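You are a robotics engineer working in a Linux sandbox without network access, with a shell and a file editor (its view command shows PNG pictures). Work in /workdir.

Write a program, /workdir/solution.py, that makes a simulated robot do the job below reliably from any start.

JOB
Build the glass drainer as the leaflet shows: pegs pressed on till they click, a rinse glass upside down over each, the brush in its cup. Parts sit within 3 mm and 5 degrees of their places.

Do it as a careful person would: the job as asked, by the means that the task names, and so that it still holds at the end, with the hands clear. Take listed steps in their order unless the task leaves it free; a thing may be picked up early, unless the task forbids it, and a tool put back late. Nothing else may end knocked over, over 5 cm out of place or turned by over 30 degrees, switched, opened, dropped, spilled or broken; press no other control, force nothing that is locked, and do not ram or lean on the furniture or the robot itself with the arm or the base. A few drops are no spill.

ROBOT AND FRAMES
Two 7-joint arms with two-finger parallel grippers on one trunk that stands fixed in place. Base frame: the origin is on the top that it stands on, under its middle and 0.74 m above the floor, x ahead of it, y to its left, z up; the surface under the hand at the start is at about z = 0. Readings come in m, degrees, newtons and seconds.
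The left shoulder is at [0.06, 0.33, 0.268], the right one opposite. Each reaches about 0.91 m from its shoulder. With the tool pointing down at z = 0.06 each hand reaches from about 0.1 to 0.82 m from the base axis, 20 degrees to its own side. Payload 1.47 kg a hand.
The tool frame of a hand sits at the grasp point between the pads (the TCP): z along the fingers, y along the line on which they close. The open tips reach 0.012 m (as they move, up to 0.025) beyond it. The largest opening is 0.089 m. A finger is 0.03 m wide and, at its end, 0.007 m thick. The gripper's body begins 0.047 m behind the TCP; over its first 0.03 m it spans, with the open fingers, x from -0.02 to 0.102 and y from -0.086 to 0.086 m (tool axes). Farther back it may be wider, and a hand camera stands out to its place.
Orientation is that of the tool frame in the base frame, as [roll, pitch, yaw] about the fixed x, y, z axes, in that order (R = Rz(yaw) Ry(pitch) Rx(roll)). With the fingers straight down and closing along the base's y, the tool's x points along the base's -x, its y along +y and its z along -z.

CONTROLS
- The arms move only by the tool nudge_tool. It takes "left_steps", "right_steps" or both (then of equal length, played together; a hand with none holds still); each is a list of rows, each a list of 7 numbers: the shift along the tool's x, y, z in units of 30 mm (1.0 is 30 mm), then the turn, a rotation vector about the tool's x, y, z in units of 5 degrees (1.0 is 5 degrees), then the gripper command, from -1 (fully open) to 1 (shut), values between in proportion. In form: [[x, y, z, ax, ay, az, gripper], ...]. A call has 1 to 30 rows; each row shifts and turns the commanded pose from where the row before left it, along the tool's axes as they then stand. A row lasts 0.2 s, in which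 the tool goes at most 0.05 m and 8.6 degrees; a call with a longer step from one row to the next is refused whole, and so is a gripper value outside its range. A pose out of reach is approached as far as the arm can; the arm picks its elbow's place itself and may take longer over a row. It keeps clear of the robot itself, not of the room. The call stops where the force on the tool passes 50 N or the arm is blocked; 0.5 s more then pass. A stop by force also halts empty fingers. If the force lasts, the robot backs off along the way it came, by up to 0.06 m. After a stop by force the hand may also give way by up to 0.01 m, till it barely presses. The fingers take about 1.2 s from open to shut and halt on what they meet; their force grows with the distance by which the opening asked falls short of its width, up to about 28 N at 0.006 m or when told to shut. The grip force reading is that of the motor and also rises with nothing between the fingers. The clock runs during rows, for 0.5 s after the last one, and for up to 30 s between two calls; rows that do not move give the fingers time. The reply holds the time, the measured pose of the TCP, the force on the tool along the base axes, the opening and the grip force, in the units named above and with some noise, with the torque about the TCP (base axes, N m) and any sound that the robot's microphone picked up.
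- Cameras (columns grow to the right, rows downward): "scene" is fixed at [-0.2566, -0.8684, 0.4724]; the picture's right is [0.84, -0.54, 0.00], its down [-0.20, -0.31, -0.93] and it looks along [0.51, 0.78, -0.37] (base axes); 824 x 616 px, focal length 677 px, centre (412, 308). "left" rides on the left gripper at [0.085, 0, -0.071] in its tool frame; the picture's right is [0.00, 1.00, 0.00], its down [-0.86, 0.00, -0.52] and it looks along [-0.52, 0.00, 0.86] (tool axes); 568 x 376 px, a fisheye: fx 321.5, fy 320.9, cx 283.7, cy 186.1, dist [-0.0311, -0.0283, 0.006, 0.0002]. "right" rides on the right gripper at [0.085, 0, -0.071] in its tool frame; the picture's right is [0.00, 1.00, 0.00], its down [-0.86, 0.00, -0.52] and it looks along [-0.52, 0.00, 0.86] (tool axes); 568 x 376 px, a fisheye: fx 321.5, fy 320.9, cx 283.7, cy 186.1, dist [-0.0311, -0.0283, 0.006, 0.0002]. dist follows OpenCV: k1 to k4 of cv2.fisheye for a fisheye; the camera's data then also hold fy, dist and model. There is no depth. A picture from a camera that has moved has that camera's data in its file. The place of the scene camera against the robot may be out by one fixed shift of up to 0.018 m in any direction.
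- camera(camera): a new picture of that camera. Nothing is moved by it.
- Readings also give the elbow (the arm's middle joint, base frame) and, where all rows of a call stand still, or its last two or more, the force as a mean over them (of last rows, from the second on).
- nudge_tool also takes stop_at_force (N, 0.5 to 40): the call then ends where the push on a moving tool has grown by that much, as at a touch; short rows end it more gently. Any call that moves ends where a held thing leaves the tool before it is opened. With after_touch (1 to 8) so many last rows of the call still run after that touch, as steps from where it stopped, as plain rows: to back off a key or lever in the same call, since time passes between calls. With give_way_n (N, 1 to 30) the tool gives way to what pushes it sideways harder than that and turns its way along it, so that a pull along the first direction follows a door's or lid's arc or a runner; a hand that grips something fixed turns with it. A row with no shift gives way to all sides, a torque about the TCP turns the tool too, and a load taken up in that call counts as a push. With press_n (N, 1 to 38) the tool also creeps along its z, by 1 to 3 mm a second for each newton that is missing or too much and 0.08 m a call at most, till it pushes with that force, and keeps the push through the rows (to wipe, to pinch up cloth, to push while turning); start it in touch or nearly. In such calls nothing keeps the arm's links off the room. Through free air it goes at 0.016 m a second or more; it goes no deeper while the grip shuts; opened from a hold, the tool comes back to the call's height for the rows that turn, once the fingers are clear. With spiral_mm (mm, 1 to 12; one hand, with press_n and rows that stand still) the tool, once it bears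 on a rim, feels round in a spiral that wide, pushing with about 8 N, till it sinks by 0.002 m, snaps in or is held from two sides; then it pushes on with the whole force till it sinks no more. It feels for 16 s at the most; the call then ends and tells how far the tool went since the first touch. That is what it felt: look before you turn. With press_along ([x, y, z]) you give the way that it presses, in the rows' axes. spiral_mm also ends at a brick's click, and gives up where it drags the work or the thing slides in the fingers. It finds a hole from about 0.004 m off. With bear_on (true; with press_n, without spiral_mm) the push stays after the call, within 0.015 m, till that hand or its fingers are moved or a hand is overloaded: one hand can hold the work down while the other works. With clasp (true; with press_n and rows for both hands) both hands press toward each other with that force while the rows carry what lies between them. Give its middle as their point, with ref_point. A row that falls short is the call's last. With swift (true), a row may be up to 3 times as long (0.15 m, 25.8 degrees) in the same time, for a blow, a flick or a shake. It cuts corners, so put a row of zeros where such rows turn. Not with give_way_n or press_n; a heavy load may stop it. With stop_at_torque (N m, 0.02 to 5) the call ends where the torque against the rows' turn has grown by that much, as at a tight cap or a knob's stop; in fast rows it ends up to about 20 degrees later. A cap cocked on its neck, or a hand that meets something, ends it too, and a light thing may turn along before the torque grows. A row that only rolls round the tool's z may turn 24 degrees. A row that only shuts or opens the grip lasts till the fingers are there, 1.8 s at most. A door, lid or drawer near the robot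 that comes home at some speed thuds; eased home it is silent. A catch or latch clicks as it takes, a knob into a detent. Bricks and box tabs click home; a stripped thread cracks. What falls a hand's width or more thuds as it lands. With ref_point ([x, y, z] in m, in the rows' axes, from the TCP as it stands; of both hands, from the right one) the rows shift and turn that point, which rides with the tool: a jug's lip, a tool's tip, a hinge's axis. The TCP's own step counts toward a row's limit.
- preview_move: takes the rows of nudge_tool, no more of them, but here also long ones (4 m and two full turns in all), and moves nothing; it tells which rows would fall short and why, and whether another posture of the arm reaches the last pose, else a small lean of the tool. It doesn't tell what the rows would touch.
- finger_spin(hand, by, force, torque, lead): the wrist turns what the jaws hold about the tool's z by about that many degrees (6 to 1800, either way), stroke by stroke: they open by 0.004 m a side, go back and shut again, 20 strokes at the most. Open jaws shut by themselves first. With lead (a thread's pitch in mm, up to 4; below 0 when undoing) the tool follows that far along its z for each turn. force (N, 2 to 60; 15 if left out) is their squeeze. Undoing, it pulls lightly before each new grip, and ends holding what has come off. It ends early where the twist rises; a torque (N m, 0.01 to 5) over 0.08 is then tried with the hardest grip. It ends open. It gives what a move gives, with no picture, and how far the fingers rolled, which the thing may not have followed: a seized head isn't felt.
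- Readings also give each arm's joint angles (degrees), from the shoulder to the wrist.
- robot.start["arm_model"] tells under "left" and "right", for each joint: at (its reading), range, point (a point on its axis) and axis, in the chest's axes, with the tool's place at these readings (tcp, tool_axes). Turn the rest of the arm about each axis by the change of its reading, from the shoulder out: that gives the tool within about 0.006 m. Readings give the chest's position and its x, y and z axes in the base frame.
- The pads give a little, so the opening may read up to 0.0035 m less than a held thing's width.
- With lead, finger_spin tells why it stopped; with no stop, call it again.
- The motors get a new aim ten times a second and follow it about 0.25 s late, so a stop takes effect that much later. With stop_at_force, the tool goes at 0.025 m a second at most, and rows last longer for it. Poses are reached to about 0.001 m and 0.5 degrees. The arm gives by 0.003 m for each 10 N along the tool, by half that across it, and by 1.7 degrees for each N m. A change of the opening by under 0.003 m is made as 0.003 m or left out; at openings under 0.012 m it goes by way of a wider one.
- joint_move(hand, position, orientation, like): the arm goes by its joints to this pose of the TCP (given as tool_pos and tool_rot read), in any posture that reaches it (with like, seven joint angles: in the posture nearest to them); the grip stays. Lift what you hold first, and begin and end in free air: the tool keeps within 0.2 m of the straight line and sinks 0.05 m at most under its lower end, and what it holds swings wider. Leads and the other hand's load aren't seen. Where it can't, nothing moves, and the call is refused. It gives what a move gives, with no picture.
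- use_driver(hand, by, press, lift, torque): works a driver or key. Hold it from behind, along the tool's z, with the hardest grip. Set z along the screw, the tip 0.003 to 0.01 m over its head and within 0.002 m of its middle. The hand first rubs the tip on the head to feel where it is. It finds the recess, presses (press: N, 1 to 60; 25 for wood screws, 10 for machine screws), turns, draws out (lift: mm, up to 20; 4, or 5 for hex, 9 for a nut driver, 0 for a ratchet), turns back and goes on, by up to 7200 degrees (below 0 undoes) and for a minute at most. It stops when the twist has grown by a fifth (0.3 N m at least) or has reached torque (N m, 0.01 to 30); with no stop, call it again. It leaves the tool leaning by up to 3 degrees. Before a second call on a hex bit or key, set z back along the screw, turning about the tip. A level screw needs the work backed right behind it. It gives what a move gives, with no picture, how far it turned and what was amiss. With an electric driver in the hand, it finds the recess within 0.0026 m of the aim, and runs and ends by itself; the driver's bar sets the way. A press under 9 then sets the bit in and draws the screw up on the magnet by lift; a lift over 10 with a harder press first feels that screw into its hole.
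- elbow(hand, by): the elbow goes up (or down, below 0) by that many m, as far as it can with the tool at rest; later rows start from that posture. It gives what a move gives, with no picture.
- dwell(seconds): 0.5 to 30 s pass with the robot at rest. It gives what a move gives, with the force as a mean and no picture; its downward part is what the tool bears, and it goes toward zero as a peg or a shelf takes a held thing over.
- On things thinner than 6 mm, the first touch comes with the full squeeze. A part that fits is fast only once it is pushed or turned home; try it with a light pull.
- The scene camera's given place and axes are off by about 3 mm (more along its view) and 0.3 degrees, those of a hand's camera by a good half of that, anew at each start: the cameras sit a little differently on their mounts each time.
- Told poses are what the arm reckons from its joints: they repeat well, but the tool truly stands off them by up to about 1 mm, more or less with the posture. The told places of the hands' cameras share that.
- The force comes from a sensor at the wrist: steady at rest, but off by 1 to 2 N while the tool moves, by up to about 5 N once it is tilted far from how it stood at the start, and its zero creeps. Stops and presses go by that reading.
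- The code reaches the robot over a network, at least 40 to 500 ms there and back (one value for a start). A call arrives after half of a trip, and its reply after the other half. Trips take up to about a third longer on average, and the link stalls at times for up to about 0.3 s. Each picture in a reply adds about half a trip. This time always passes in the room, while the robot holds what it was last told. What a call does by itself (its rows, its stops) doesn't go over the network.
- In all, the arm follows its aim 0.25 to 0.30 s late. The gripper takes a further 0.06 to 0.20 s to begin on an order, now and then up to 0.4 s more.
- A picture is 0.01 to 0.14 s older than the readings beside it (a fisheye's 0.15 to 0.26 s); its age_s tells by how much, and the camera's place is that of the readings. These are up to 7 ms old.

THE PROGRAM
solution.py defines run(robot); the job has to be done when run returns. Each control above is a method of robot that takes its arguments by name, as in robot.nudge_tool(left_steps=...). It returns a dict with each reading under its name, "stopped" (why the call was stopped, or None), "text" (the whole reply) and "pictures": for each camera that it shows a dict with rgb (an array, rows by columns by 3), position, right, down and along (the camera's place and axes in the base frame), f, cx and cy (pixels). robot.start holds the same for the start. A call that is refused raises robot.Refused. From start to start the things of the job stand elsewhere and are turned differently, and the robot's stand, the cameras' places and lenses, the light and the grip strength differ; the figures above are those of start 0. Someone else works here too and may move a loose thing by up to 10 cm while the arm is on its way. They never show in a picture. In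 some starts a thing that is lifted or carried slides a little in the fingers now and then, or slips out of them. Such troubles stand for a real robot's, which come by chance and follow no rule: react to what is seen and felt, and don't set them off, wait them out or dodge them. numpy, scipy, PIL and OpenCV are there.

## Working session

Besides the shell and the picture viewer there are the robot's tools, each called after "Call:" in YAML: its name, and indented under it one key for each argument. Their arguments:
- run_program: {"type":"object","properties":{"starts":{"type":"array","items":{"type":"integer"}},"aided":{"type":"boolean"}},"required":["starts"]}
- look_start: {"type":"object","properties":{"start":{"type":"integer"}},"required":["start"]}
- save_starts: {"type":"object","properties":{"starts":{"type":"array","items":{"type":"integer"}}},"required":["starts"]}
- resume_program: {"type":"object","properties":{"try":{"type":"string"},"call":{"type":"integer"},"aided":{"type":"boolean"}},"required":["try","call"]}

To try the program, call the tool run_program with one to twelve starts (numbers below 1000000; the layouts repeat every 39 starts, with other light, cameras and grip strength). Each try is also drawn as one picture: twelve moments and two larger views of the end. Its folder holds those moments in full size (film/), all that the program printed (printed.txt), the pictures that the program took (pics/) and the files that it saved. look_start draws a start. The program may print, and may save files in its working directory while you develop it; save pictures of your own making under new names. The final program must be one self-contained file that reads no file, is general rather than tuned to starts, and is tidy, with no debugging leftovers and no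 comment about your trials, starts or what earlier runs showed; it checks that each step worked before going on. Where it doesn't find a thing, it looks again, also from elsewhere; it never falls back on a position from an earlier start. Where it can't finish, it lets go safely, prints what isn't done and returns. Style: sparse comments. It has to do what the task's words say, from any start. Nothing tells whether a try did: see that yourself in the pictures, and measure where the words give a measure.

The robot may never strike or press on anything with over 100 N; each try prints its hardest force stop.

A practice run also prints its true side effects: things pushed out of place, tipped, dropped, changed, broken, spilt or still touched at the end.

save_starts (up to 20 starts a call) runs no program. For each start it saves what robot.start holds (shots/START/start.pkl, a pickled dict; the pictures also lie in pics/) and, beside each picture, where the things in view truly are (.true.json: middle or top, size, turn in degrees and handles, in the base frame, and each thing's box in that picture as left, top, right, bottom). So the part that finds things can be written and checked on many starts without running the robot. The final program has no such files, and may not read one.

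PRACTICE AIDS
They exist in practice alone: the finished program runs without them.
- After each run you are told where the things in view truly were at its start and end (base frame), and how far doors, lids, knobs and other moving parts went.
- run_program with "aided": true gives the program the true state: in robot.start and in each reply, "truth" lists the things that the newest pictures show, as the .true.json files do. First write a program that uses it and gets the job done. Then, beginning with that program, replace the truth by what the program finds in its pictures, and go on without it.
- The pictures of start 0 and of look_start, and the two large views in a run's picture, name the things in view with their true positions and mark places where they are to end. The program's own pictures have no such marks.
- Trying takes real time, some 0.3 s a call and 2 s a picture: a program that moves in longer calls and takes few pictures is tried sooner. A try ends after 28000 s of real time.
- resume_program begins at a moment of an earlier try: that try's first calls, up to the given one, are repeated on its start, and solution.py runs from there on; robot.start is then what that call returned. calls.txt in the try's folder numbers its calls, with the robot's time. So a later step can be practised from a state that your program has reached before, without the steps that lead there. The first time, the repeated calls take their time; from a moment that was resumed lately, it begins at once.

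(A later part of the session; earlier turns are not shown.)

```bash
cd /workdir; cat src/00* src/10_math.py src/20_kin.py src/30_parts.py 2>/dev/null
```

```text
import itertools
from contextlib import suppress

import cv2
import numpy as np
from scipy.spatial import ConvexHull
from scipy.spatial.transform import Rotation

X, Y, Z = np.eye(3)
HANDS = ("left", "right")
rad, deg, norm = np.radians, np.degrees, np.linalg.norm


# ---------------------------------------------------------------- poses

def other(hand):
    return "right" if hand == "left" else "left"


def unit(v):
    return v / (norm(v, axis=-1, keepdims=True) + 1e-12)


def wrap(a):
    return (a + np.pi) % (2 * np.pi) - np.pi


def rot(axis, angle):
    """Rotation matrices about base axis 0, 1 or 2, for any array of angles."""
    c, s = np.cos(angle), np.sin(angle)
    i, j = (axis + 1) % 3, (axis + 2) % 3
    R = np.zeros(np.shape(angle) + (3, 3))
    R[..., axis, axis] = 1
    R[..., i, i] = R[..., j, j] = c
    R[..., i, j], R[..., j, i] = -s, s
    return R


def pose(p=(0, 0, 0), R=np.eye(3)):
    T = np.zeros(np.broadcast_shapes(np.shape(p)[:-1], np.shape(R)[:-2]) + (4, 4))
    T[..., :3, :3], T[..., :3, 3], T[..., 3, 3] = R, p, 1
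    return T


def turn(axis, degrees):
    return pose(R=rot(axis, rad(degrees)))


def spin(rotvec):
    return pose(R=Rotation.from_rotvec(rotvec).as_matrix())


def inv(T):
    return np.linalg.inv(T)


def apply(T, points):
    return np.asarray(points) @ T[:3, :3].T + T[:3, 3]


def rotvec(T):
    return Rotation.from_matrix(T[..., :3, :3]).as_rotvec()


def gap(A, B):
    """Distance and angle (degrees) between two poses."""
    return norm(A[:3, 3] - B[:3, 3]), deg(norm(rotvec(inv(A) @ B)))


def between(A, B, t):
    return pose(A[:3, 3] + t * (B[:3, 3] - A[:3, 3]), (A @ spin(t * rotvec(inv(A) @ B)))[:3, :3])


def heading(v):
    return deg(np.arctan2(v[1], v[0]))


def lean(T):
    """Degrees between a pose's z axis and the vertical."""
    return deg(np.arccos(np.clip(T[2, 2], -1, 1)))


def swing(a, b):
    """The least turn that takes direction a to direction b."""
    axis = np.cross(a, b)
    if norm(axis) < 1e-9:
        axis = np.cross(a, X if abs(a[0]) < 0.9 else Y)
    return spin(unit(axis) * np.arccos(np.clip(unit(a) @ unit(b), -1, 1)))


DOWN = turn(0, 180)


# ---------------------------------------------------------------- arm kinematics

SHOULDER = {"left": np.array([0.06, 0.33, 0.268]), "right": np.array([0.06, -0.33, 0.268])}
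LINK_SHIFT = np.array([(0, 0, 0), (0, 0, 0), (0, -0.293, 0), (0.0525, 0, 0),
                       (0.0775, -0.3425, 0), (0, 0, 0), (0.076, 0.097, 0)])
LINK_TWIST = rot(0, rad([0, -90, 90, 90, 90, 90, -90]))
TOOL_LENGTH = 0.1498
JOINT_SIGN = {"left": np.array([-1, 1, -1, -1, -1, 1, -1]), "right": np.array([1, 1, 1, -1, 1, 1, 1])}
JOINT_ZERO = np.array([0, 0, 0, 180, 0, 0, 0])
Q_MIN = rad([-175, -116, -175, -1, -175, -95, -175])
Q_MAX = rad([175, 118, 175, 157, 175, 178, 175])


def from_reading(hand, angles):
    return rad(JOINT_SIGN[hand] * np.array(angles) + JOINT_ZERO)


def to_reading(hand, q):
    return (deg(q) - JOINT_ZERO) * JOINT_SIGN[hand]


def link_poses(hand, q):
    """Poses (..., 7, 4, 4) of six links and the tool."""
    steps = pose(LINK_SHIFT, LINK_TWIST @ rot(2, q))
    steps[..., 0, :3, 3] = SHOULDER[hand]
    for i in range(1, 7):
        steps[..., i, :, :] = steps[..., i - 1, :, :] @ steps[..., i, :, :]
    steps[..., 6, :3, 3] += TOOL_LENGTH * steps[..., 6, :3, 2]
    return steps


def tool_pose(hand, q):
    return link_poses(hand, q)[..., 6, :, :]


def wrist_out(q):
    """How far the wrist stands from the first joint's axis; below 0 behind it."""
    out = 0.0525 + 0.0775 * np.cos(q[..., 3]) + 0.3425 * np.sin(q[..., 3])
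    up = 0.293 + 0.0775 * np.sin(q[..., 3]) - 0.3425 * np.cos(q[..., 3])
    return out * np.cos(q[..., 2]) * np.cos(q[..., 1]) + up * np.sin(q[..., 1])


def jacobian(links):
    axes, points = links[..., :3, 2], links[..., :3, 3]
    return np.concatenate([np.cross(axes, points[..., 6:, :] - points), axes], -1).swapaxes(-1, -2)


def postures(hand, T, step=4.0, margin=8.0):
    """All postures for the tool poses T (n, 4, 4), swept over the last joint: (pose index, joints)."""
    q7 = rad(np.arange(-174, 175, step))
    R6 = T[:, None, :3, :3] @ (rot(2, -q7) @ LINK_TWIST[6].T)
    span = (T[:, :3, 3] - TOOL_LENGTH * T[:, :3, 2] - SHOULDER[hand])[:, None] - R6 @ LINK_SHIFT[6]
    up, out, drop, fore = 0.293, 0.0525, 0.0775, 0.3425
    a, b = 2 * (out * drop - up * fore), 2 * (out * fore + up * drop)
    cos = ((span ** 2).sum(-1) - up ** 2 - out ** 2 - drop ** 2 - fore ** 2) / np.hypot(a, b)
    q4 = np.arctan2(b, a) - np.arccos(np.clip(cos, -1, 1))
    side = drop + out * np.cos(q4) + up * np.sin(q4)
    along = fore + out * np.sin(q4) - up * np.cos(q4)
    local = np.einsum("nkij,nki->nkj", R6, span)
    n, k = np.nonzero((abs(cos) < 1) & (abs(local[..., 2]) < side))
    q4, side, along, local, R6, q7 = q4[n, k], side[n, k], along[n, k], local[n, k], R6[n, k], q7[k]
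    found = []
    first = np.arcsin(local[:, 2] / side)
    for q5 in (first, wrap(np.pi - first)):
        q6 = wrap(np.arctan2(along, side * np.cos(q5)) - np.arctan2(local[:, 1], local[:, 0]))
        wrist = LINK_TWIST[3] @ rot(2, q4) @ LINK_TWIST[4] @ rot(2, q5) @ LINK_TWIST[5] @ rot(2, q6)
        R3 = R6 @ wrist.swapaxes(1, 2)
        q1, q3 = np.arctan2(R3[:, 1, 2], R3[:, 0, 2]), np.arctan2(R3[:, 2, 1], -R3[:, 2, 0])
        q2 = np.arccos(np.clip(R3[:, 2, 2], -1, 1))
        found.append(np.stack([q1, q2, q3, q4, q5, q6, q7], 1))
        found.append(np.stack([wrap(q1 + np.pi), -q2, wrap(q3 + np.pi), q4, q5, q6, q7], 1))
    q, n = np.concatenate(found), np.tile(n, 4)
    keep = within_limits(q, margin)
    return n[keep], q[keep]


def within_limits(q, margin):
    return ((q > Q_MIN + rad(margin)) & (q < Q_MAX - rad(margin))).all(-1)


def follow(hand, q, T):
    """Postures (n, 7) near q that reach the poses T, and whether they do."""
    q = np.array(q)
    for _ in range(7):
        links = link_poses(hand, q)
        tool = links[:, 6]
        error = np.concatenate([T[..., :3, 3] - tool[:, :3, 3], rotvec(T @ inv(tool))], 1)
        if abs(error).max() < 2e-5:
            break
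        J = jacobian(links)
        step = J.swapaxes(1, 2) @ np.linalg.solve(J @ J.swapaxes(1, 2) + 1e-5 * np.eye(6), error[..., None])
        q += np.clip(step[..., 0], -0.3, 0.3)
    return q, abs(error).max(1) < 3e-4


# ---------------------------------------------------------------- the kit (m; origins at the foot's middle)

BASE_TOP, PAN_FLOOR, PAN_X = 0.022, 0.0035, -0.022
PINS = (-0.092, -0.022, 0.048)
CUP_X, CUP_TOP = 0.1125, 0.048
PEG_TRAVEL = 0.014
LEAFLET = pose([0, -0.02, 0.1325]) @ turn(0, 60)


def box(x, y, z0, z1, bevel=0.0):
    corners = np.array(list(itertools.product((-1, 1), repeat=3)))
    halves = np.array([x, y, (z1 - z0) / 2]) - bevel * (1 - np.eye(3))
    return np.unique((corners * halves[:, None]).reshape(-1, 3), axis=0) + (z0 + z1) / 2 * Z


def lathe(*profile, x=0.0):
    a = np.linspace(0, 2 * np.pi, 32, endpoint=False)
    return np.concatenate([np.stack([x + r * np.cos(a), r * np.sin(a), z + 0 * a], 1) for z, r in profile])


class Piece:
    """A convex piece of a thing as the cameras see it, or a hole in it."""

    def __init__(self, colour, points, hole=False):
        hull = ConvexHull(points)
        self.colour, self.points, self.hole = colour, points, hole
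        self.centre = points.mean(0)
        self.radius = norm(points - self.centre, axis=1).max()
        self.planes = hull.equations
        face, corner = np.nonzero(hull.neighbors > np.arange(len(hull.neighbors))[:, None])
        self.faces = np.array([face, hull.neighbors[face, corner]])
        self.edges = points[[hull.simplices[face, (corner + i) % 3] for i in (1, 2)]]
        ends = np.cumsum(norm(self.edges[0] - self.edges[1], axis=1))
        a, b = self.edges[:, np.searchsorted(ends, np.linspace(0, ends[-1], 32))]
        share = np.resize([0, 0.5, 1, 0.25, 0, 1, 0.75], (32, 1))
        self.inner = self.centre + 0.86 * (a + share * (b - a) - self.centre)

    def outline(self, eye, spacing):
        """Points of the outline seen from the eye, and the way out at each."""
        facing = self.planes[:, :3] @ eye + self.planes[:, 3] > 0
        a, b = self.edges[:, facing[self.faces[0]] != facing[self.faces[1]]]
        lengths = norm(np.cross(b - a, unit(a - eye)), axis=1)
        ends = np.cumsum(lengths)
        at = np.arange(0.5 * spacing, lengths.sum(), spacing)
        k = np.searchsorted(ends, at)
        points = b[k] + (a - b)[k] * ((ends[k] - at) / lengths[k])[:, None]
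        out = unit(np.cross((b - a)[k], points - eye))
        return points, out * np.sign(((points - self.centre) * out).sum(1))[:, None] * (-1 if self.hole else 1)

    def met(self, eye, rays):
        """At what multiple of each ray from the eye the piece is met; infinite where it is missed."""
        at = np.full(len(rays), np.inf)
        near = norm(np.cross(unit(rays), self.centre - eye), axis=1) < self.radius
        slope = rays[near] @ self.planes[:, :3].T + 1e-12
        t = -(self.planes[:, :3] @ eye + self.planes[:, 3]) / slope
        enter, leave = np.where(slope < 0, t, 0).max(1), np.where(slope > 0, t, np.inf).min(1)
        at[near] = np.where(enter < leave, enter, np.inf)
        return at


SHAPES = {
    "base": [Piece("cream", box(0.136, 0.0483, 0.003, BASE_TOP, 0.0012)),
             Piece("pale", lathe((BASE_TOP, 0.0175), (CUP_TOP, 0.0175), x=CUP_X))],
    "pan": [Piece("teal", box(0.108, 0.0422, 0, 0.017))]
           + [Piece("teal", lathe((0.0015, 0.0056), (0.002, 0.0056), x=x - PAN_X), hole=True) for x in PINS],
    "peg": [Piece("pale", lathe((0, 0.02), (0.003, 0.0202), (0.021, 0.009))),
            Piece("pale", lathe((0.021, 0.0089), (0.052, 0.0086), (0.055, 0.007), (0.056, 0.005)))],
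    "glass": [Piece("green", lathe((0, 0.022), (0.002, 0.0238), (0.0723, 0.0284)))],
    "brush": [Piece("pale", lathe((0.072, 0.012), (0.078, 0.016), (0.112, 0.016), (0.120, 0.010))),
              Piece("tan", lathe((0, 0.011), (0.004, 0.0125), (0.062, 0.0128)))],
    "leaflet": [Piece("solid", apply(LEAFLET, box(0.21, 0.153, -0.002, 0.002))),
                Piece("solid", box(0.21, 0.096, 0, 0.003))],
}

# Solids that the arms keep off: pose, half sizes, and the radius added round the z axis.
SOLIDS = {
    "base": [(pose([0, 0, 0.011]), (0.136, 0.048, 0.011), 0), (pose([CUP_X, 0, 0.03]), (0, 0, 0.018), 0.018),
             (pose([PAN_X, 0, 0.03]), (0.07, 0, 0.018), 0.005)],
    "pan": [(pose([0, 0, 0.0085]), (0.108, 0.042, 0.0085), 0)],
    "peg": [(pose([0, 0, 0.008]), (0, 0, 0.008), 0.0195), (pose([0, 0, 0.036]), (0, 0, 0.02), 0.009)],
    "glass": [(pose([0, 0, 0.015]), (0, 0, 0.015), 0.0255), (pose([0, 0, 0.051]), (0, 0, 0.021), 0.0285)],
    "brush": [(pose([0, 0, 0.06]), (0, 0, 0.06), 0.016)],
    "leaflet": [(LEAFLET, (0.212, 0.155, 0.005), 0), (pose([0, 0.05, 0.08]), (0.21, 0.05, 0.08), 0),
                (pose([0, 0, 0.002]), (0.21, 0.096, 0.002), 0)],
    "trunk": [(pose([0, 0, 0.045]), (0, 0, 0.045), 0.052), (pose([-0.015, 0, 0.105]), (0.1, 0.035, 0.02), 0),
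              (pose([-0.086, 0, 0.44]) @ turn(1, -14.3), (0, 0, 0.36), 0.026),
              (pose([-0.125, 0, 0.825]), (0.05, 0.04, 0.085), 0.055)],
    "pedestal": [(pose([0, 0, 0.08]), (0, 0, 0.08), 0.049), (pose([0, 0, 0.005]), (0, 0, 0.005), 0.064),
                 (pose([-0.07, 0, 0.035]), (0.04, 0.028, 0.022), 0)],
}

# Balls (x, y, z, radius) that stand for a thing while it is carried.
BALLS = {
    "pan": np.array([(x, y, 0.0085, 0.013) for x in np.linspace(-0.099, 0.099, 7) for y in (-0.033, 0, 0.033)]),
    "peg": np.array([(0, 0, 0.006, 0.02), (0, 0, 0.03, 0.011), (0, 0, 0.048, 0.011)]),
    "glass": np.array([(0, 0, 0.014, 0.027), (0, 0, 0.036, 0.028), (0, 0, 0.06, 0.031)]),
    "brush": np.array([(0, 0, z, 0.017) for z in np.linspace(0.008, 0.11, 6)]),
}
MIDDLE = {"base": 0.009, "pan": 0.0085, "peg": 0.028, "glass": 0.036, "brush": 0.06, "leaflet": 0.13}

# The ways in which a thing can rest on the bench, as its lean in degrees.
RESTS = {"base": (0,), "leaflet": (0,), "pan": (0,), "peg": (102.5, 0), "glass": (0, 180, 86), "brush": (0, 88)}

# Where the parts go, in the base's frame and in the leaflet's order.
SEATS = {
    "pan": [pose([PAN_X, 0, BASE_TOP])],
    "peg": [pose([x, 0, BASE_TOP + PAN_FLOOR]) for x in PINS],
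    "glass": [pose([x, 0, BASE_TOP + PAN_FLOOR + 0.072]) @ DOWN for x in PINS],
    "brush": [pose([CUP_X, 0, BASE_TOP])],
}
KIT = {"leaflet": 1, "base": 1, **{kind: len(seats) for kind, seats in SEATS.items()}}


def lowest(kind, T):
    return min((piece.points @ T[2, :3]).min() for piece in SHAPES[kind]) + T[2, 3]


def resting(kind, tilt, xy=(0, 0), yaw=0.0):
    """Pose of a thing that rests on the bench with its middle over xy."""
    T = turn(2, yaw) @ turn(1, tilt) @ pose([0, 0, -MIDDLE[kind]])
    return pose([xy[0], xy[1], -lowest(kind, T) if tilt else MIDDLE[kind]]) @ T


class Thing:
    def __init__(self, kind, T):
        self.kind, self.T, self.seat = kind, T, None

    @property
    def middle(self):
        return apply(self.T, MIDDLE[self.kind] * Z)

    @property
    def rest(self):
        return min(RESTS[self.kind], key=lambda tilt: abs(tilt - lean(self.T)))

    @property
    def has_heading(self):
        return self.kind in ("leaflet", "base", "pan") or self.rest not in (0, 180)


# ---------------------------------------------------------------- grips

FULL_OPENING = 0.089


def tip_reach(opening):
    """How far the fingertips stand beyond the TCP."""
    return np.sqrt(0.055 ** 2 - (opening / 2 - 0.009) ** 2) - 0.030


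class Grip:
    """The tool's pose in a part's frame, the width held, the opening to come with and a cost."""

    def __init__(self, tips, width, opening, cost):
        self.T = tips @ pose(-tip_reach(width) * Z)
        self.width, self.opening, self.cost = width, opening, cost


def end_grips(at, facing, width, opening, tilts):
    """Grips along a round part's axis; a tilt above 0 lifts the hand camera."""
    return [Grip(pose(at * Z) @ facing @ turn(1, -t), width, opening, abs(t) / 20) for t in tilts]


def side_grips(kind, tilt, at, height, width, opening, tilts, cost=0.0, rolls=(0,)):
    """Grips across a lying part, the fingers' lowest corner at this height over the bench."""
    T = resting(kind, tilt)
    x, _, axis = apply(T, at * Z)
    found = []
    for t, roll, yaw in itertools.product(tilts, rolls, (0, 180)):
        z = height + 0.0145 * abs(np.sin(rad(t))) + (opening / 2 + 0.006) * abs(np.sin(rad(roll)))
        place = x - 0.004 * np.sin(rad(t)), (axis - z) * np.tan(rad(roll)), z
        tips = pose(place) @ turn(0, roll) @ turn(1, t) @ turn(2, yaw) @ DOWN
        found.append(Grip(inv(T) @ tips, width, opening, cost + abs(t) / 60))
    return found


def pan_grips():
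    found = []
    for t, yaw in itertools.product((0, 15, -15, 30, -30), (0, 180)):
        lift = 0.0145 * abs(np.sin(rad(t)))
        facing = turn(2, yaw) @ DOWN @ turn(1, -t)
        for x in (0, -0.03, 0.03):
            cost = abs(t) / 15 + abs(x) * 40
            found.append(Grip(pose([x, 0, 0.002 + lift]) @ facing, 0.084, FULL_OPENING, cost))
    return found


GRIPS = {
    ("pan", 0): pan_grips(),
    ("peg", 0): end_grips(0.026, DOWN, 0.017, 0.045, (0,)) + end_grips(0.032, DOWN, 0.017, 0.045, (15, -15, 25)),
    ("peg", 102.5): side_grips("peg", 102.5, 0.042, 0.0015, 0.017, 0.04, (35, 25, 15, 0, -15, 45, 55))
                    + side_grips("peg", 102.5, 0.04, 0.0005, 0.017, 0.03, (0, 15, -15), 2.5, (14, -14))
                    + side_grips("peg", 102.5, 0.002, 0.004, 0.04, 0.054, (0, 20, -20), 4, (0, 16, -16))
                    + [Grip(pose([0.005, 0, 0.028]) @ turn(1, 90) @ turn(2, a), 0.056, 0.074, 6) for a in (90, -90)],
    ("glass", 0): end_grips(0.048, DOWN, 0.056, 0.08, (0,)) + end_grips(0.053, DOWN, 0.056, 0.08, (15, -15, 30, -30)),
    ("glass", 180): end_grips(0.028, np.eye(4), 0.05, 0.074, (0,))
                    + end_grips(0.023, np.eye(4), 0.05, 0.074, (15, -15, 25, -25)),
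    ("glass", 86): side_grips("glass", 86, 0.056, 0.014, 0.056, 0.08, (0, 20, -20))
                   + side_grips("glass", 86, 0.02, 0.012, 0.051, 0.068, (0, 20, -20), 4),
    ("brush", 0): end_grips(0.088, DOWN, 0.032, 0.06, (0,)) + end_grips(0.092, DOWN, 0.032, 0.06, (15, -15, 30, -30, 45)),
    ("brush", 88): side_grips("brush", 88, 0.04, 0.003, 0.026, 0.05, (0, 20, -20))
                   + side_grips("brush", 88, 0.09, 0.004, 0.032, 0.05, (0, 20, -20), 4),
}
```

```bash
cd /workdir; cat src/40_space.py src/50_plan.py
```

```text
# ---------------------------------------------------------------- the robot's shape and free space

# Capsules of the right arm (link, end, end, radius); the left arm is its mirror image.
CAPSULES = [
    (0, (0, 0, -0.08), (0, -0.012, 0), 0.051), (0, (0, 0.03, 0), (0, 0.03, 0), 0.05),
    (1, (0, 0, 0.075), (0, -0.11, 0.075), 0.051), (1, (0, -0.11, 0.035), (0, -0.11, 0), 0.049),
    (1, (0, -0.15, 0), (0, -0.19, 0), 0.048),
    (2, (0.017, 0.004, -0.067), (0.0525, 0.012, 0), 0.048), (2, (0.0525, -0.03, 0), (0.0525, -0.03, 0), 0.047),
    (3, (0, 0, 0.075), (0.0775, -0.07, 0.075), 0.047), (3, (0.0775, -0.07, 0.037), (0.0775, -0.07, 0), 0.046),
    (3, (0.0775, -0.105, 0), (0.0775, -0.175, 0), 0.044),
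    (4, (0, 0, -0.135), (0, 0.06, -0.06), 0.04), (4, (0, 0.06, -0.03), (0, 0.06, 0), 0.039),
    (5, (0, 0, -0.02), (0, 0, 0.02), 0.041), (5, (0.04, 0, 0), (0.08, -0.004, 0), 0.042),
    (5, (0.076, 0.04, 0), (0.076, 0.075, 0), 0.041),
]
PALM = np.array([(0, y, -0.07, 0.03) for y in (-0.03, 0, 0.03)]
                + [(0, y, z, r) for y in (-0.02, 0.02) for z, r in ((-0.1, 0.038), (-0.13, 0.041))]
                + [(0, y, -0.16, 0.015) for y in (-0.042, 0.042)]
                + [(-0.045, 0, z, 0.023) for z in (-0.094, -0.111)]
                + [(0.092, 0, -0.083, 0.023), (0.066, 0, -0.104, 0.013), (0.046, 0, -0.117, 0.013)])


def arm_balls(hand):
    links, balls = [], []
    for link, a, b, radius in CAPSULES:
        mirror = np.ones(3)
        mirror[1 + link % 2] = -1 if hand == "left" else 1
        for p in np.linspace(a, b, 1 + int(np.ceil(norm(np.subtract(a, b)) / 0.042))):
            links.append(link)
            balls.append([*(p * mirror), radius])
    return np.array(links), np.array(balls)


ARM_BALLS = {hand: arm_balls(hand) for hand in HANDS}


def hand_balls(opening):
    y, tip = opening / 2, tip_reach(opening)
    finger = [(x, y + 0.0035, tip - back, 0.0045) for x in (-0.011, 0, 0.011) for back in (0.0045, 0.016)]
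    finger += [(x, y + 0.006, tip - 0.03, 0.007) for x in (-0.009, 0.009)]
    finger += [(0, y + 0.016, tip - 0.052, 0.016), (0, y + 0.03, tip - 0.064, 0.013),
               (0, y / 2 + 0.04, tip / 2 - 0.079, 0.013)]
    return np.concatenate([PALM, finger, np.array(finger) * (1, -1, 1, 1)])


def move_balls(T, balls):
    """Balls (m, 4) placed by the poses T (n, 4, 4): (n, m, 4)."""
    centres = balls[:, :3] @ T[:, :3, :3].swapaxes(1, 2) + T[:, None, :3, 3]
    return np.concatenate([centres, np.broadcast_to(balls[:, 3:], centres.shape[:2] + (1,))], 2)


def link_balls(hand, links):
    index, balls = ARM_BALLS[hand]
    frames = links[:, index]
    centres = np.einsum("nmij,mj->nmi", frames[..., :3, :3], balls[:, :3]) + frames[..., :3, 3]
    return np.concatenate([centres, np.broadcast_to(balls[:, 3:], centres.shape[:2] + (1,))], 2)


def body_balls(hand, q, tool_balls):
    links = link_poses(hand, q)
    return np.concatenate([link_balls(hand, links), move_balls(links[:, 6], tool_balls)], 1)


def ball_gaps(a, b):
    """Gaps between each ball of a (..., m, 4) and each of b (..., k, 4)."""
    pa, pb = a[..., :3], b[..., :3]
    squares = (pa ** 2).sum(-1)[..., None] + (pb ** 2).sum(-1)[..., None, :] - 2 * pa @ pb.swapaxes(-1, -2)
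    return np.sqrt(np.maximum(squares, 0)) - a[..., 3:] - b[..., None, :, 3]


class Solids:
    def __init__(self, things):
        items = [(inv(thing.T @ T), half, radius) for thing in things for T, half, radius in SOLIDS[thing.kind]]
        self.rows = np.concatenate([T[:3] for T, _, _ in items]).astype(np.float32)
        self.half = np.array([half for _, half, _ in items], np.float32)
        self.radius = np.array([radius for _, _, radius in items], np.float32)

    def distance(self, points):
        local = points.astype(np.float32) @ self.rows[:, :3].T + self.rows[:, 3]
        out = abs(local.reshape(points.shape[:-1] + self.half.shape)) - self.half
        wide = np.hypot(np.maximum(out[..., 0], 0), np.maximum(out[..., 1], 0)) - self.radius
        return np.hypot(np.maximum(wide, 0), np.maximum(out[..., 2], 0)).min(-1)


FIXTURES = [Thing("trunk", np.eye(4))] + [Thing("pedestal", pose(SHOULDER[h] * (1, 1, 0))) for h in HANDS]
FIXED = Solids(FIXTURES)
FIXTURE_BALLS = np.array([(*SHOULDER[h][:2], z, 0.055) for h in HANDS for z in (0.01, 0.05, 0.1, 0.15)]
                         + [(0, 0, z, 0.055) for z in (0.02, 0.06)]
                         + [(x, 0, 0.105, 0.04) for x in np.linspace(-0.1, 0.07, 5)]
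                         + [(0.026 - 0.255 * z, 0, z, 0.028) for z in np.arange(0.14, 0.7, 0.03)])


class Space:
    """How much room one arm has, with a given opening and load, among the things and the other arm."""

    def __init__(self, world, hand, opening, load=None, skip=(), neighbour=None):
        self.world, self.hand = world, hand
        self.fingers = hand_balls(opening)
        self.load = np.zeros((0, 4)) if load is None else load
        self.solids = Solids(FIXTURES + [t for t in world.things if t not in skip])
        if neighbour is None:
            neighbour = np.array([(*(SHOULDER[other(hand)] + z * Z), 0.06) for z in np.arange(-0.08, 0.25, 0.04)])
        self.neighbour = neighbour

    def gaps(self, balls):
        near = np.minimum(self.solids.distance(balls[..., :3]), self.world.beyond(balls[..., :3])) - balls[..., 3]
        return np.minimum(near, ball_gaps(balls, self.neighbour).min(-1))

    def hand_room(self, T):
        """Room round the hand alone; the fingertips may come down to the bench."""
        balls = move_balls(T, self.fingers)
        over = balls[..., 2] - balls[..., 3]
        over += np.where((balls[..., 3] < 0.005) & (over > -0.001), 0.05, 0.002)
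        return np.minimum(self.gaps(balls), over).min(1)

    def crowding(self, T):
        """From 0 to 1: how likely the robot is to refuse a hand this near its own body."""
        balls = move_balls(T, self.fingers)
        near = np.minimum(FIXED.distance(balls[..., :3]) - balls[..., 3], ball_gaps(balls, self.neighbour).min(-1))
        return np.clip((0.042 - near.min(1)) / 0.022, 0, 1)

    def arm_room(self, links):
        """Room round the links, and between the hand and its own arm."""
        index = ARM_BALLS[self.hand][0]
        arm = link_balls(self.hand, links)
        outer = arm[:, index >= 1]
        room = np.minimum(self.gaps(outer[:, 2:]).min(1), (outer[..., 2] - outer[..., 3]).min(1))
        tool = move_balls(links[:, 6], np.concatenate([self.fingers[self.fingers[:, 3] > 0.006], self.load]))
        room = np.minimum(room, ball_gaps(arm[:, index <= 3], tool).min((1, 2)))
        room = np.minimum(room, ball_gaps(arm[:, index == 4], tool).min((1, 2)) + 0.012)
        room = np.minimum(room, ball_gaps(arm[:, index <= 1], arm[:, index >= 4]).min((1, 2)))
        room = np.minimum(room, ball_gaps(arm[:, index == 0], arm[:, index == 3]).min((1, 2)))
        return np.minimum(room, ball_gaps(arm[:, index <= 1], self.neighbour).min((1, 2)))

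    def room(self, q):
        """Room round everything that moves in free air; a load also has to stay over the bench."""
        links = link_poses(self.hand, q)
        balls = move_balls(links[:, 6], np.concatenate([self.fingers, self.load]))
        room = np.minimum(self.gaps(balls), balls[..., 2] - balls[..., 3]).min(1)
        if len(self.load):
            room = np.minimum(room, self.world.inside(balls[:, -1, :3]))
        # Over the first joint's axis joint_move may come out in another posture.
        return np.min([room, self.arm_room(links), 0.5 * (wrist_out(q) - 0.06)], 0)


# ---------------------------------------------------------------- planning

HAND_ROOM, ARM_ROOM, TRAVEL_ROOM, TRAVEL_HEIGHT = 0.005, 0.016, 0.026, 0.135
JOINT_PACE = np.array([1.0, 1.0, 0.8, 0.8, 0.5, 0.5, 0.25])


def strain(q):
    """Cost of postures: low for an elbow that is up, with all joints well inside their ranges."""
    edge = np.minimum(q - Q_MIN, Q_MAX - q)
    cost = (np.maximum(0, 1 - edge / rad(25)) ** 2).sum(-1) * 1.5
    cost += 0.5 * q[..., 2] ** 2 + 0.15 * q[..., 4] ** 2 + 0.6 * np.maximum(0, -q[..., 1] - 0.5) ** 2
    cost += 1.5 * np.maximum(0, abs(q[..., 0]) - 1.7) ** 2 + 8 * np.maximum(0, 1 - wrist_out(q) / 0.2) ** 2
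    return cost + 1.5 * np.maximum(0, 1 - abs(q[..., 5]) / rad(30)) ** 2 + 1.0 * (q[..., 5] < 0)


def effort(a, b):
    return norm((a - b) * JOINT_PACE, axis=-1)


def untried(world, hand, q):
    """Whether the postures and their tool poses differ from all that the arm has failed to reach."""
    fresh, failed = np.ones(len(q), bool), [posture for h, posture in world.refused if h == hand]
    T = tool_pose(hand, q) if failed else None
    for posture in failed:
        fresh &= (effort(q, posture) > 0.2) & (abs((T - tool_pose(hand, posture)) * (1, 1, 1, 12)).max((1, 2)) > 0.1)
    return fresh


class Reach:
    """A tool pose, the hover pose from which a straight move gets there, and the postures at both."""

    def __init__(self, index, T, hover, q, q_hover, cost):
        self.index, self.T, self.hover, self.q, self.q_hover, self.cost = index, T, hover, q, q_hover, cost


def reaches(space, T, back, costs=0.0, near=None, count=1):
    """The best few ways to reach any of the tool poses T, each coming from T shifted by back."""
    back, costs = np.broadcast_to(back, (len(T), 3)), np.broadcast_to(costs, len(T))
    stages = (0.25, 0.5, 0.75, 1.0) if back.any() else ()
    index = np.nonzero(norm(T[:, :3, 3] - 0.247 * T[:, :3, 2] - SHOULDER[space.hand], axis=1) < 0.735)[0]
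    if not len(index):
        return []
    room = np.min([space.hand_room(pose(back[index] * s) @ T[index]) for s in (0, *stages)], 0)
    index, room = index[room > HAND_ROOM], room[room > HAND_ROOM]
    n, q = postures(space.hand, T[index])
    cost = (costs[index] + 2.5 * np.maximum(0, 1 - room / 0.03) ** 2 + 3.5 * space.crowding(T[index]))[n] + strain(q)
    if near is not None:
        cost += 0.25 * effort(q, near)
    order = np.argsort(cost)
    order = order[cost[order] < 10]
    order = order[untried(space.world, space.hand, q[order])]
    found, used = [], np.zeros(len(T), bool)
    while len(order) and len(found) < count:
        batch, order = order[:120], order[120:]
        room = space.arm_room(link_poses(space.hand, q[batch]))
        batch, room = batch[room > ARM_ROOM], room[room > ARM_ROOM]
        at, good, which = q[batch], np.ones(len(batch), bool), index[n[batch]]
        if not len(batch):
            continue
        for s in stages:
            after, reached = follow(space.hand, at, pose(back[which] * s) @ T[which])
            room = np.minimum(room, space.arm_room(link_poses(space.hand, after)))
            good &= reached & within_limits(after, 6) & (abs(after - at).max(1) < rad(16))
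            at = after
        good &= (room > ARM_ROOM) & (space.room(at) > 0.012)
        total = cost[batch] + 1.5 * np.maximum(0, 1 - room / 0.05) ** 2
        for i in np.argsort(total):
            k = which[i]
            if good[i] and not used[k]:
                used[k] = True
                found.append(Reach(k, T[k], pose(back[k]) @ T[k], q[batch[i]], at[i], total[i]))
        order = order[~used[index[n[order]]]]
    return sorted(found, key=lambda r: r.cost)[:count]


def line(a, b):
    return np.linspace(a, b, 2 + int(effort(a, b) / 0.035))


def route(space, start, goal, rng):
    """Postures to pass on the way from start to goal, above the parts on the bench where it can; or None."""
    def height(q):
        balls = move_balls(tool_pose(space.hand, q), np.concatenate([space.fingers, space.load]))
        return (balls[..., 2] - balls[..., 3]).min(1)

    def free(a, b, floor=0.0):
        q = line(a, b)
        need = np.minimum(ends[0] - 0.002 + 0.08 * effort(q, start), ends[1] - 0.002 + 0.08 * effort(q, goal))
        need = np.minimum(need, TRAVEL_ROOM)
        parts = (np.s_[len(q) // 8::6], np.s_[:])
        return height(q).min() > floor and all((space.room(q[s]) > need[s]).all() for s in parts)

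    def raised(q):
        missing = TRAVEL_HEIGHT - height(q[None])[0]
        for lift in (missing + 0.03, missing, missing / 2) if missing > 0.01 else ():
            up, reached = follow(space.hand, q[None], pose(lift * Z)[None] @ tool_pose(space.hand, q))
            if reached[0] and within_limits(up[0], 6) and free(q, up[0]):
                return up[0]
        return q

    def shortened(path, floor):
        out, i = [] if a is start else [a], 0
        while i < len(path) - 1:
            i = next((j for j in range(len(path) - 1, i + 1, -1) if free(path[i], path[j], floor)), i + 1)
            out.append(path[i])
        return out if b is goal else out + [goal]

    ends = space.room(np.array([start, goal]))
    if gap(*tool_pose(space.hand, np.array([start, goal])))[0] < 0.1 and free(start, goal):
        return [goal]
    a, b = raised(start), raised(goal)
    floor = min(TRAVEL_HEIGHT, *height(np.array([a, b]))) - 0.015
    if free(a, b, floor):
        return shortened([a, b], floor)
    low, high = Q_MIN + rad(10), Q_MAX - rad(10)
    spread = np.linspace(0.1, 0.6, 400)[:, None] / np.sqrt(JOINT_PACE)
    vias = np.clip(a + (b - a) * rng.uniform(0.2, 0.8, (400, 1)) + rng.normal(size=(400, 7)) * spread, low, high)
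    vias = vias[space.room(vias) > TRAVEL_ROOM + 0.01]
    length = effort(vias, a) + effort(vias, b) + 2 * tool_pose(space.hand, vias)[:, 2, 3]
    for via in vias[np.argsort(length)[:60]]:
        if free(a, via, floor) and free(via, b, floor):
            return shortened([a, via, b], floor)
    trees = [([a], [None]), ([b], [None])]
    for i in range(900):
        aim = np.clip((a + b) / 2 + rng.normal(size=7) * (0.5 + i / 600) / np.sqrt(JOINT_PACE), low, high)
        for side, longest in ((i % 2, 0.5), (1 - i % 2, 9.0)):
            nodes, parents = trees[side]
            k = int(np.argmin(effort(np.array(nodes), aim)))
            aim = nodes[k] + (aim - nodes[k]) * min(1, longest / (effort(aim, nodes[k]) + 1e-9))
            if not free(nodes[k], aim, floor / 2):
                break
            nodes.append(aim)
            parents.append(k)
        else:
            halves = []
            for nodes, parents in trees:
                k, half = len(nodes) - 1, []
                while k is not None:
                    half.append(nodes[k])
                    k = parents[k]
                halves.append(half)
            return shortened(halves[0][::-1] + halves[1][1:], floor / 2)
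    return None


def legs(a, b):
    """A joint-space line cut into pieces short enough for joint_move to keep the posture."""
    longest = rad([40, 35, 45, 35, 45, 40, 90] if min(a[5], b[5]) > rad(10) else [16, 16, 20, 16, 24, 20, 40])
    count = max(1, int(np.ceil((abs(b - a) / longest).max())))
    return np.linspace(a, b, count + 1)[1:]
```

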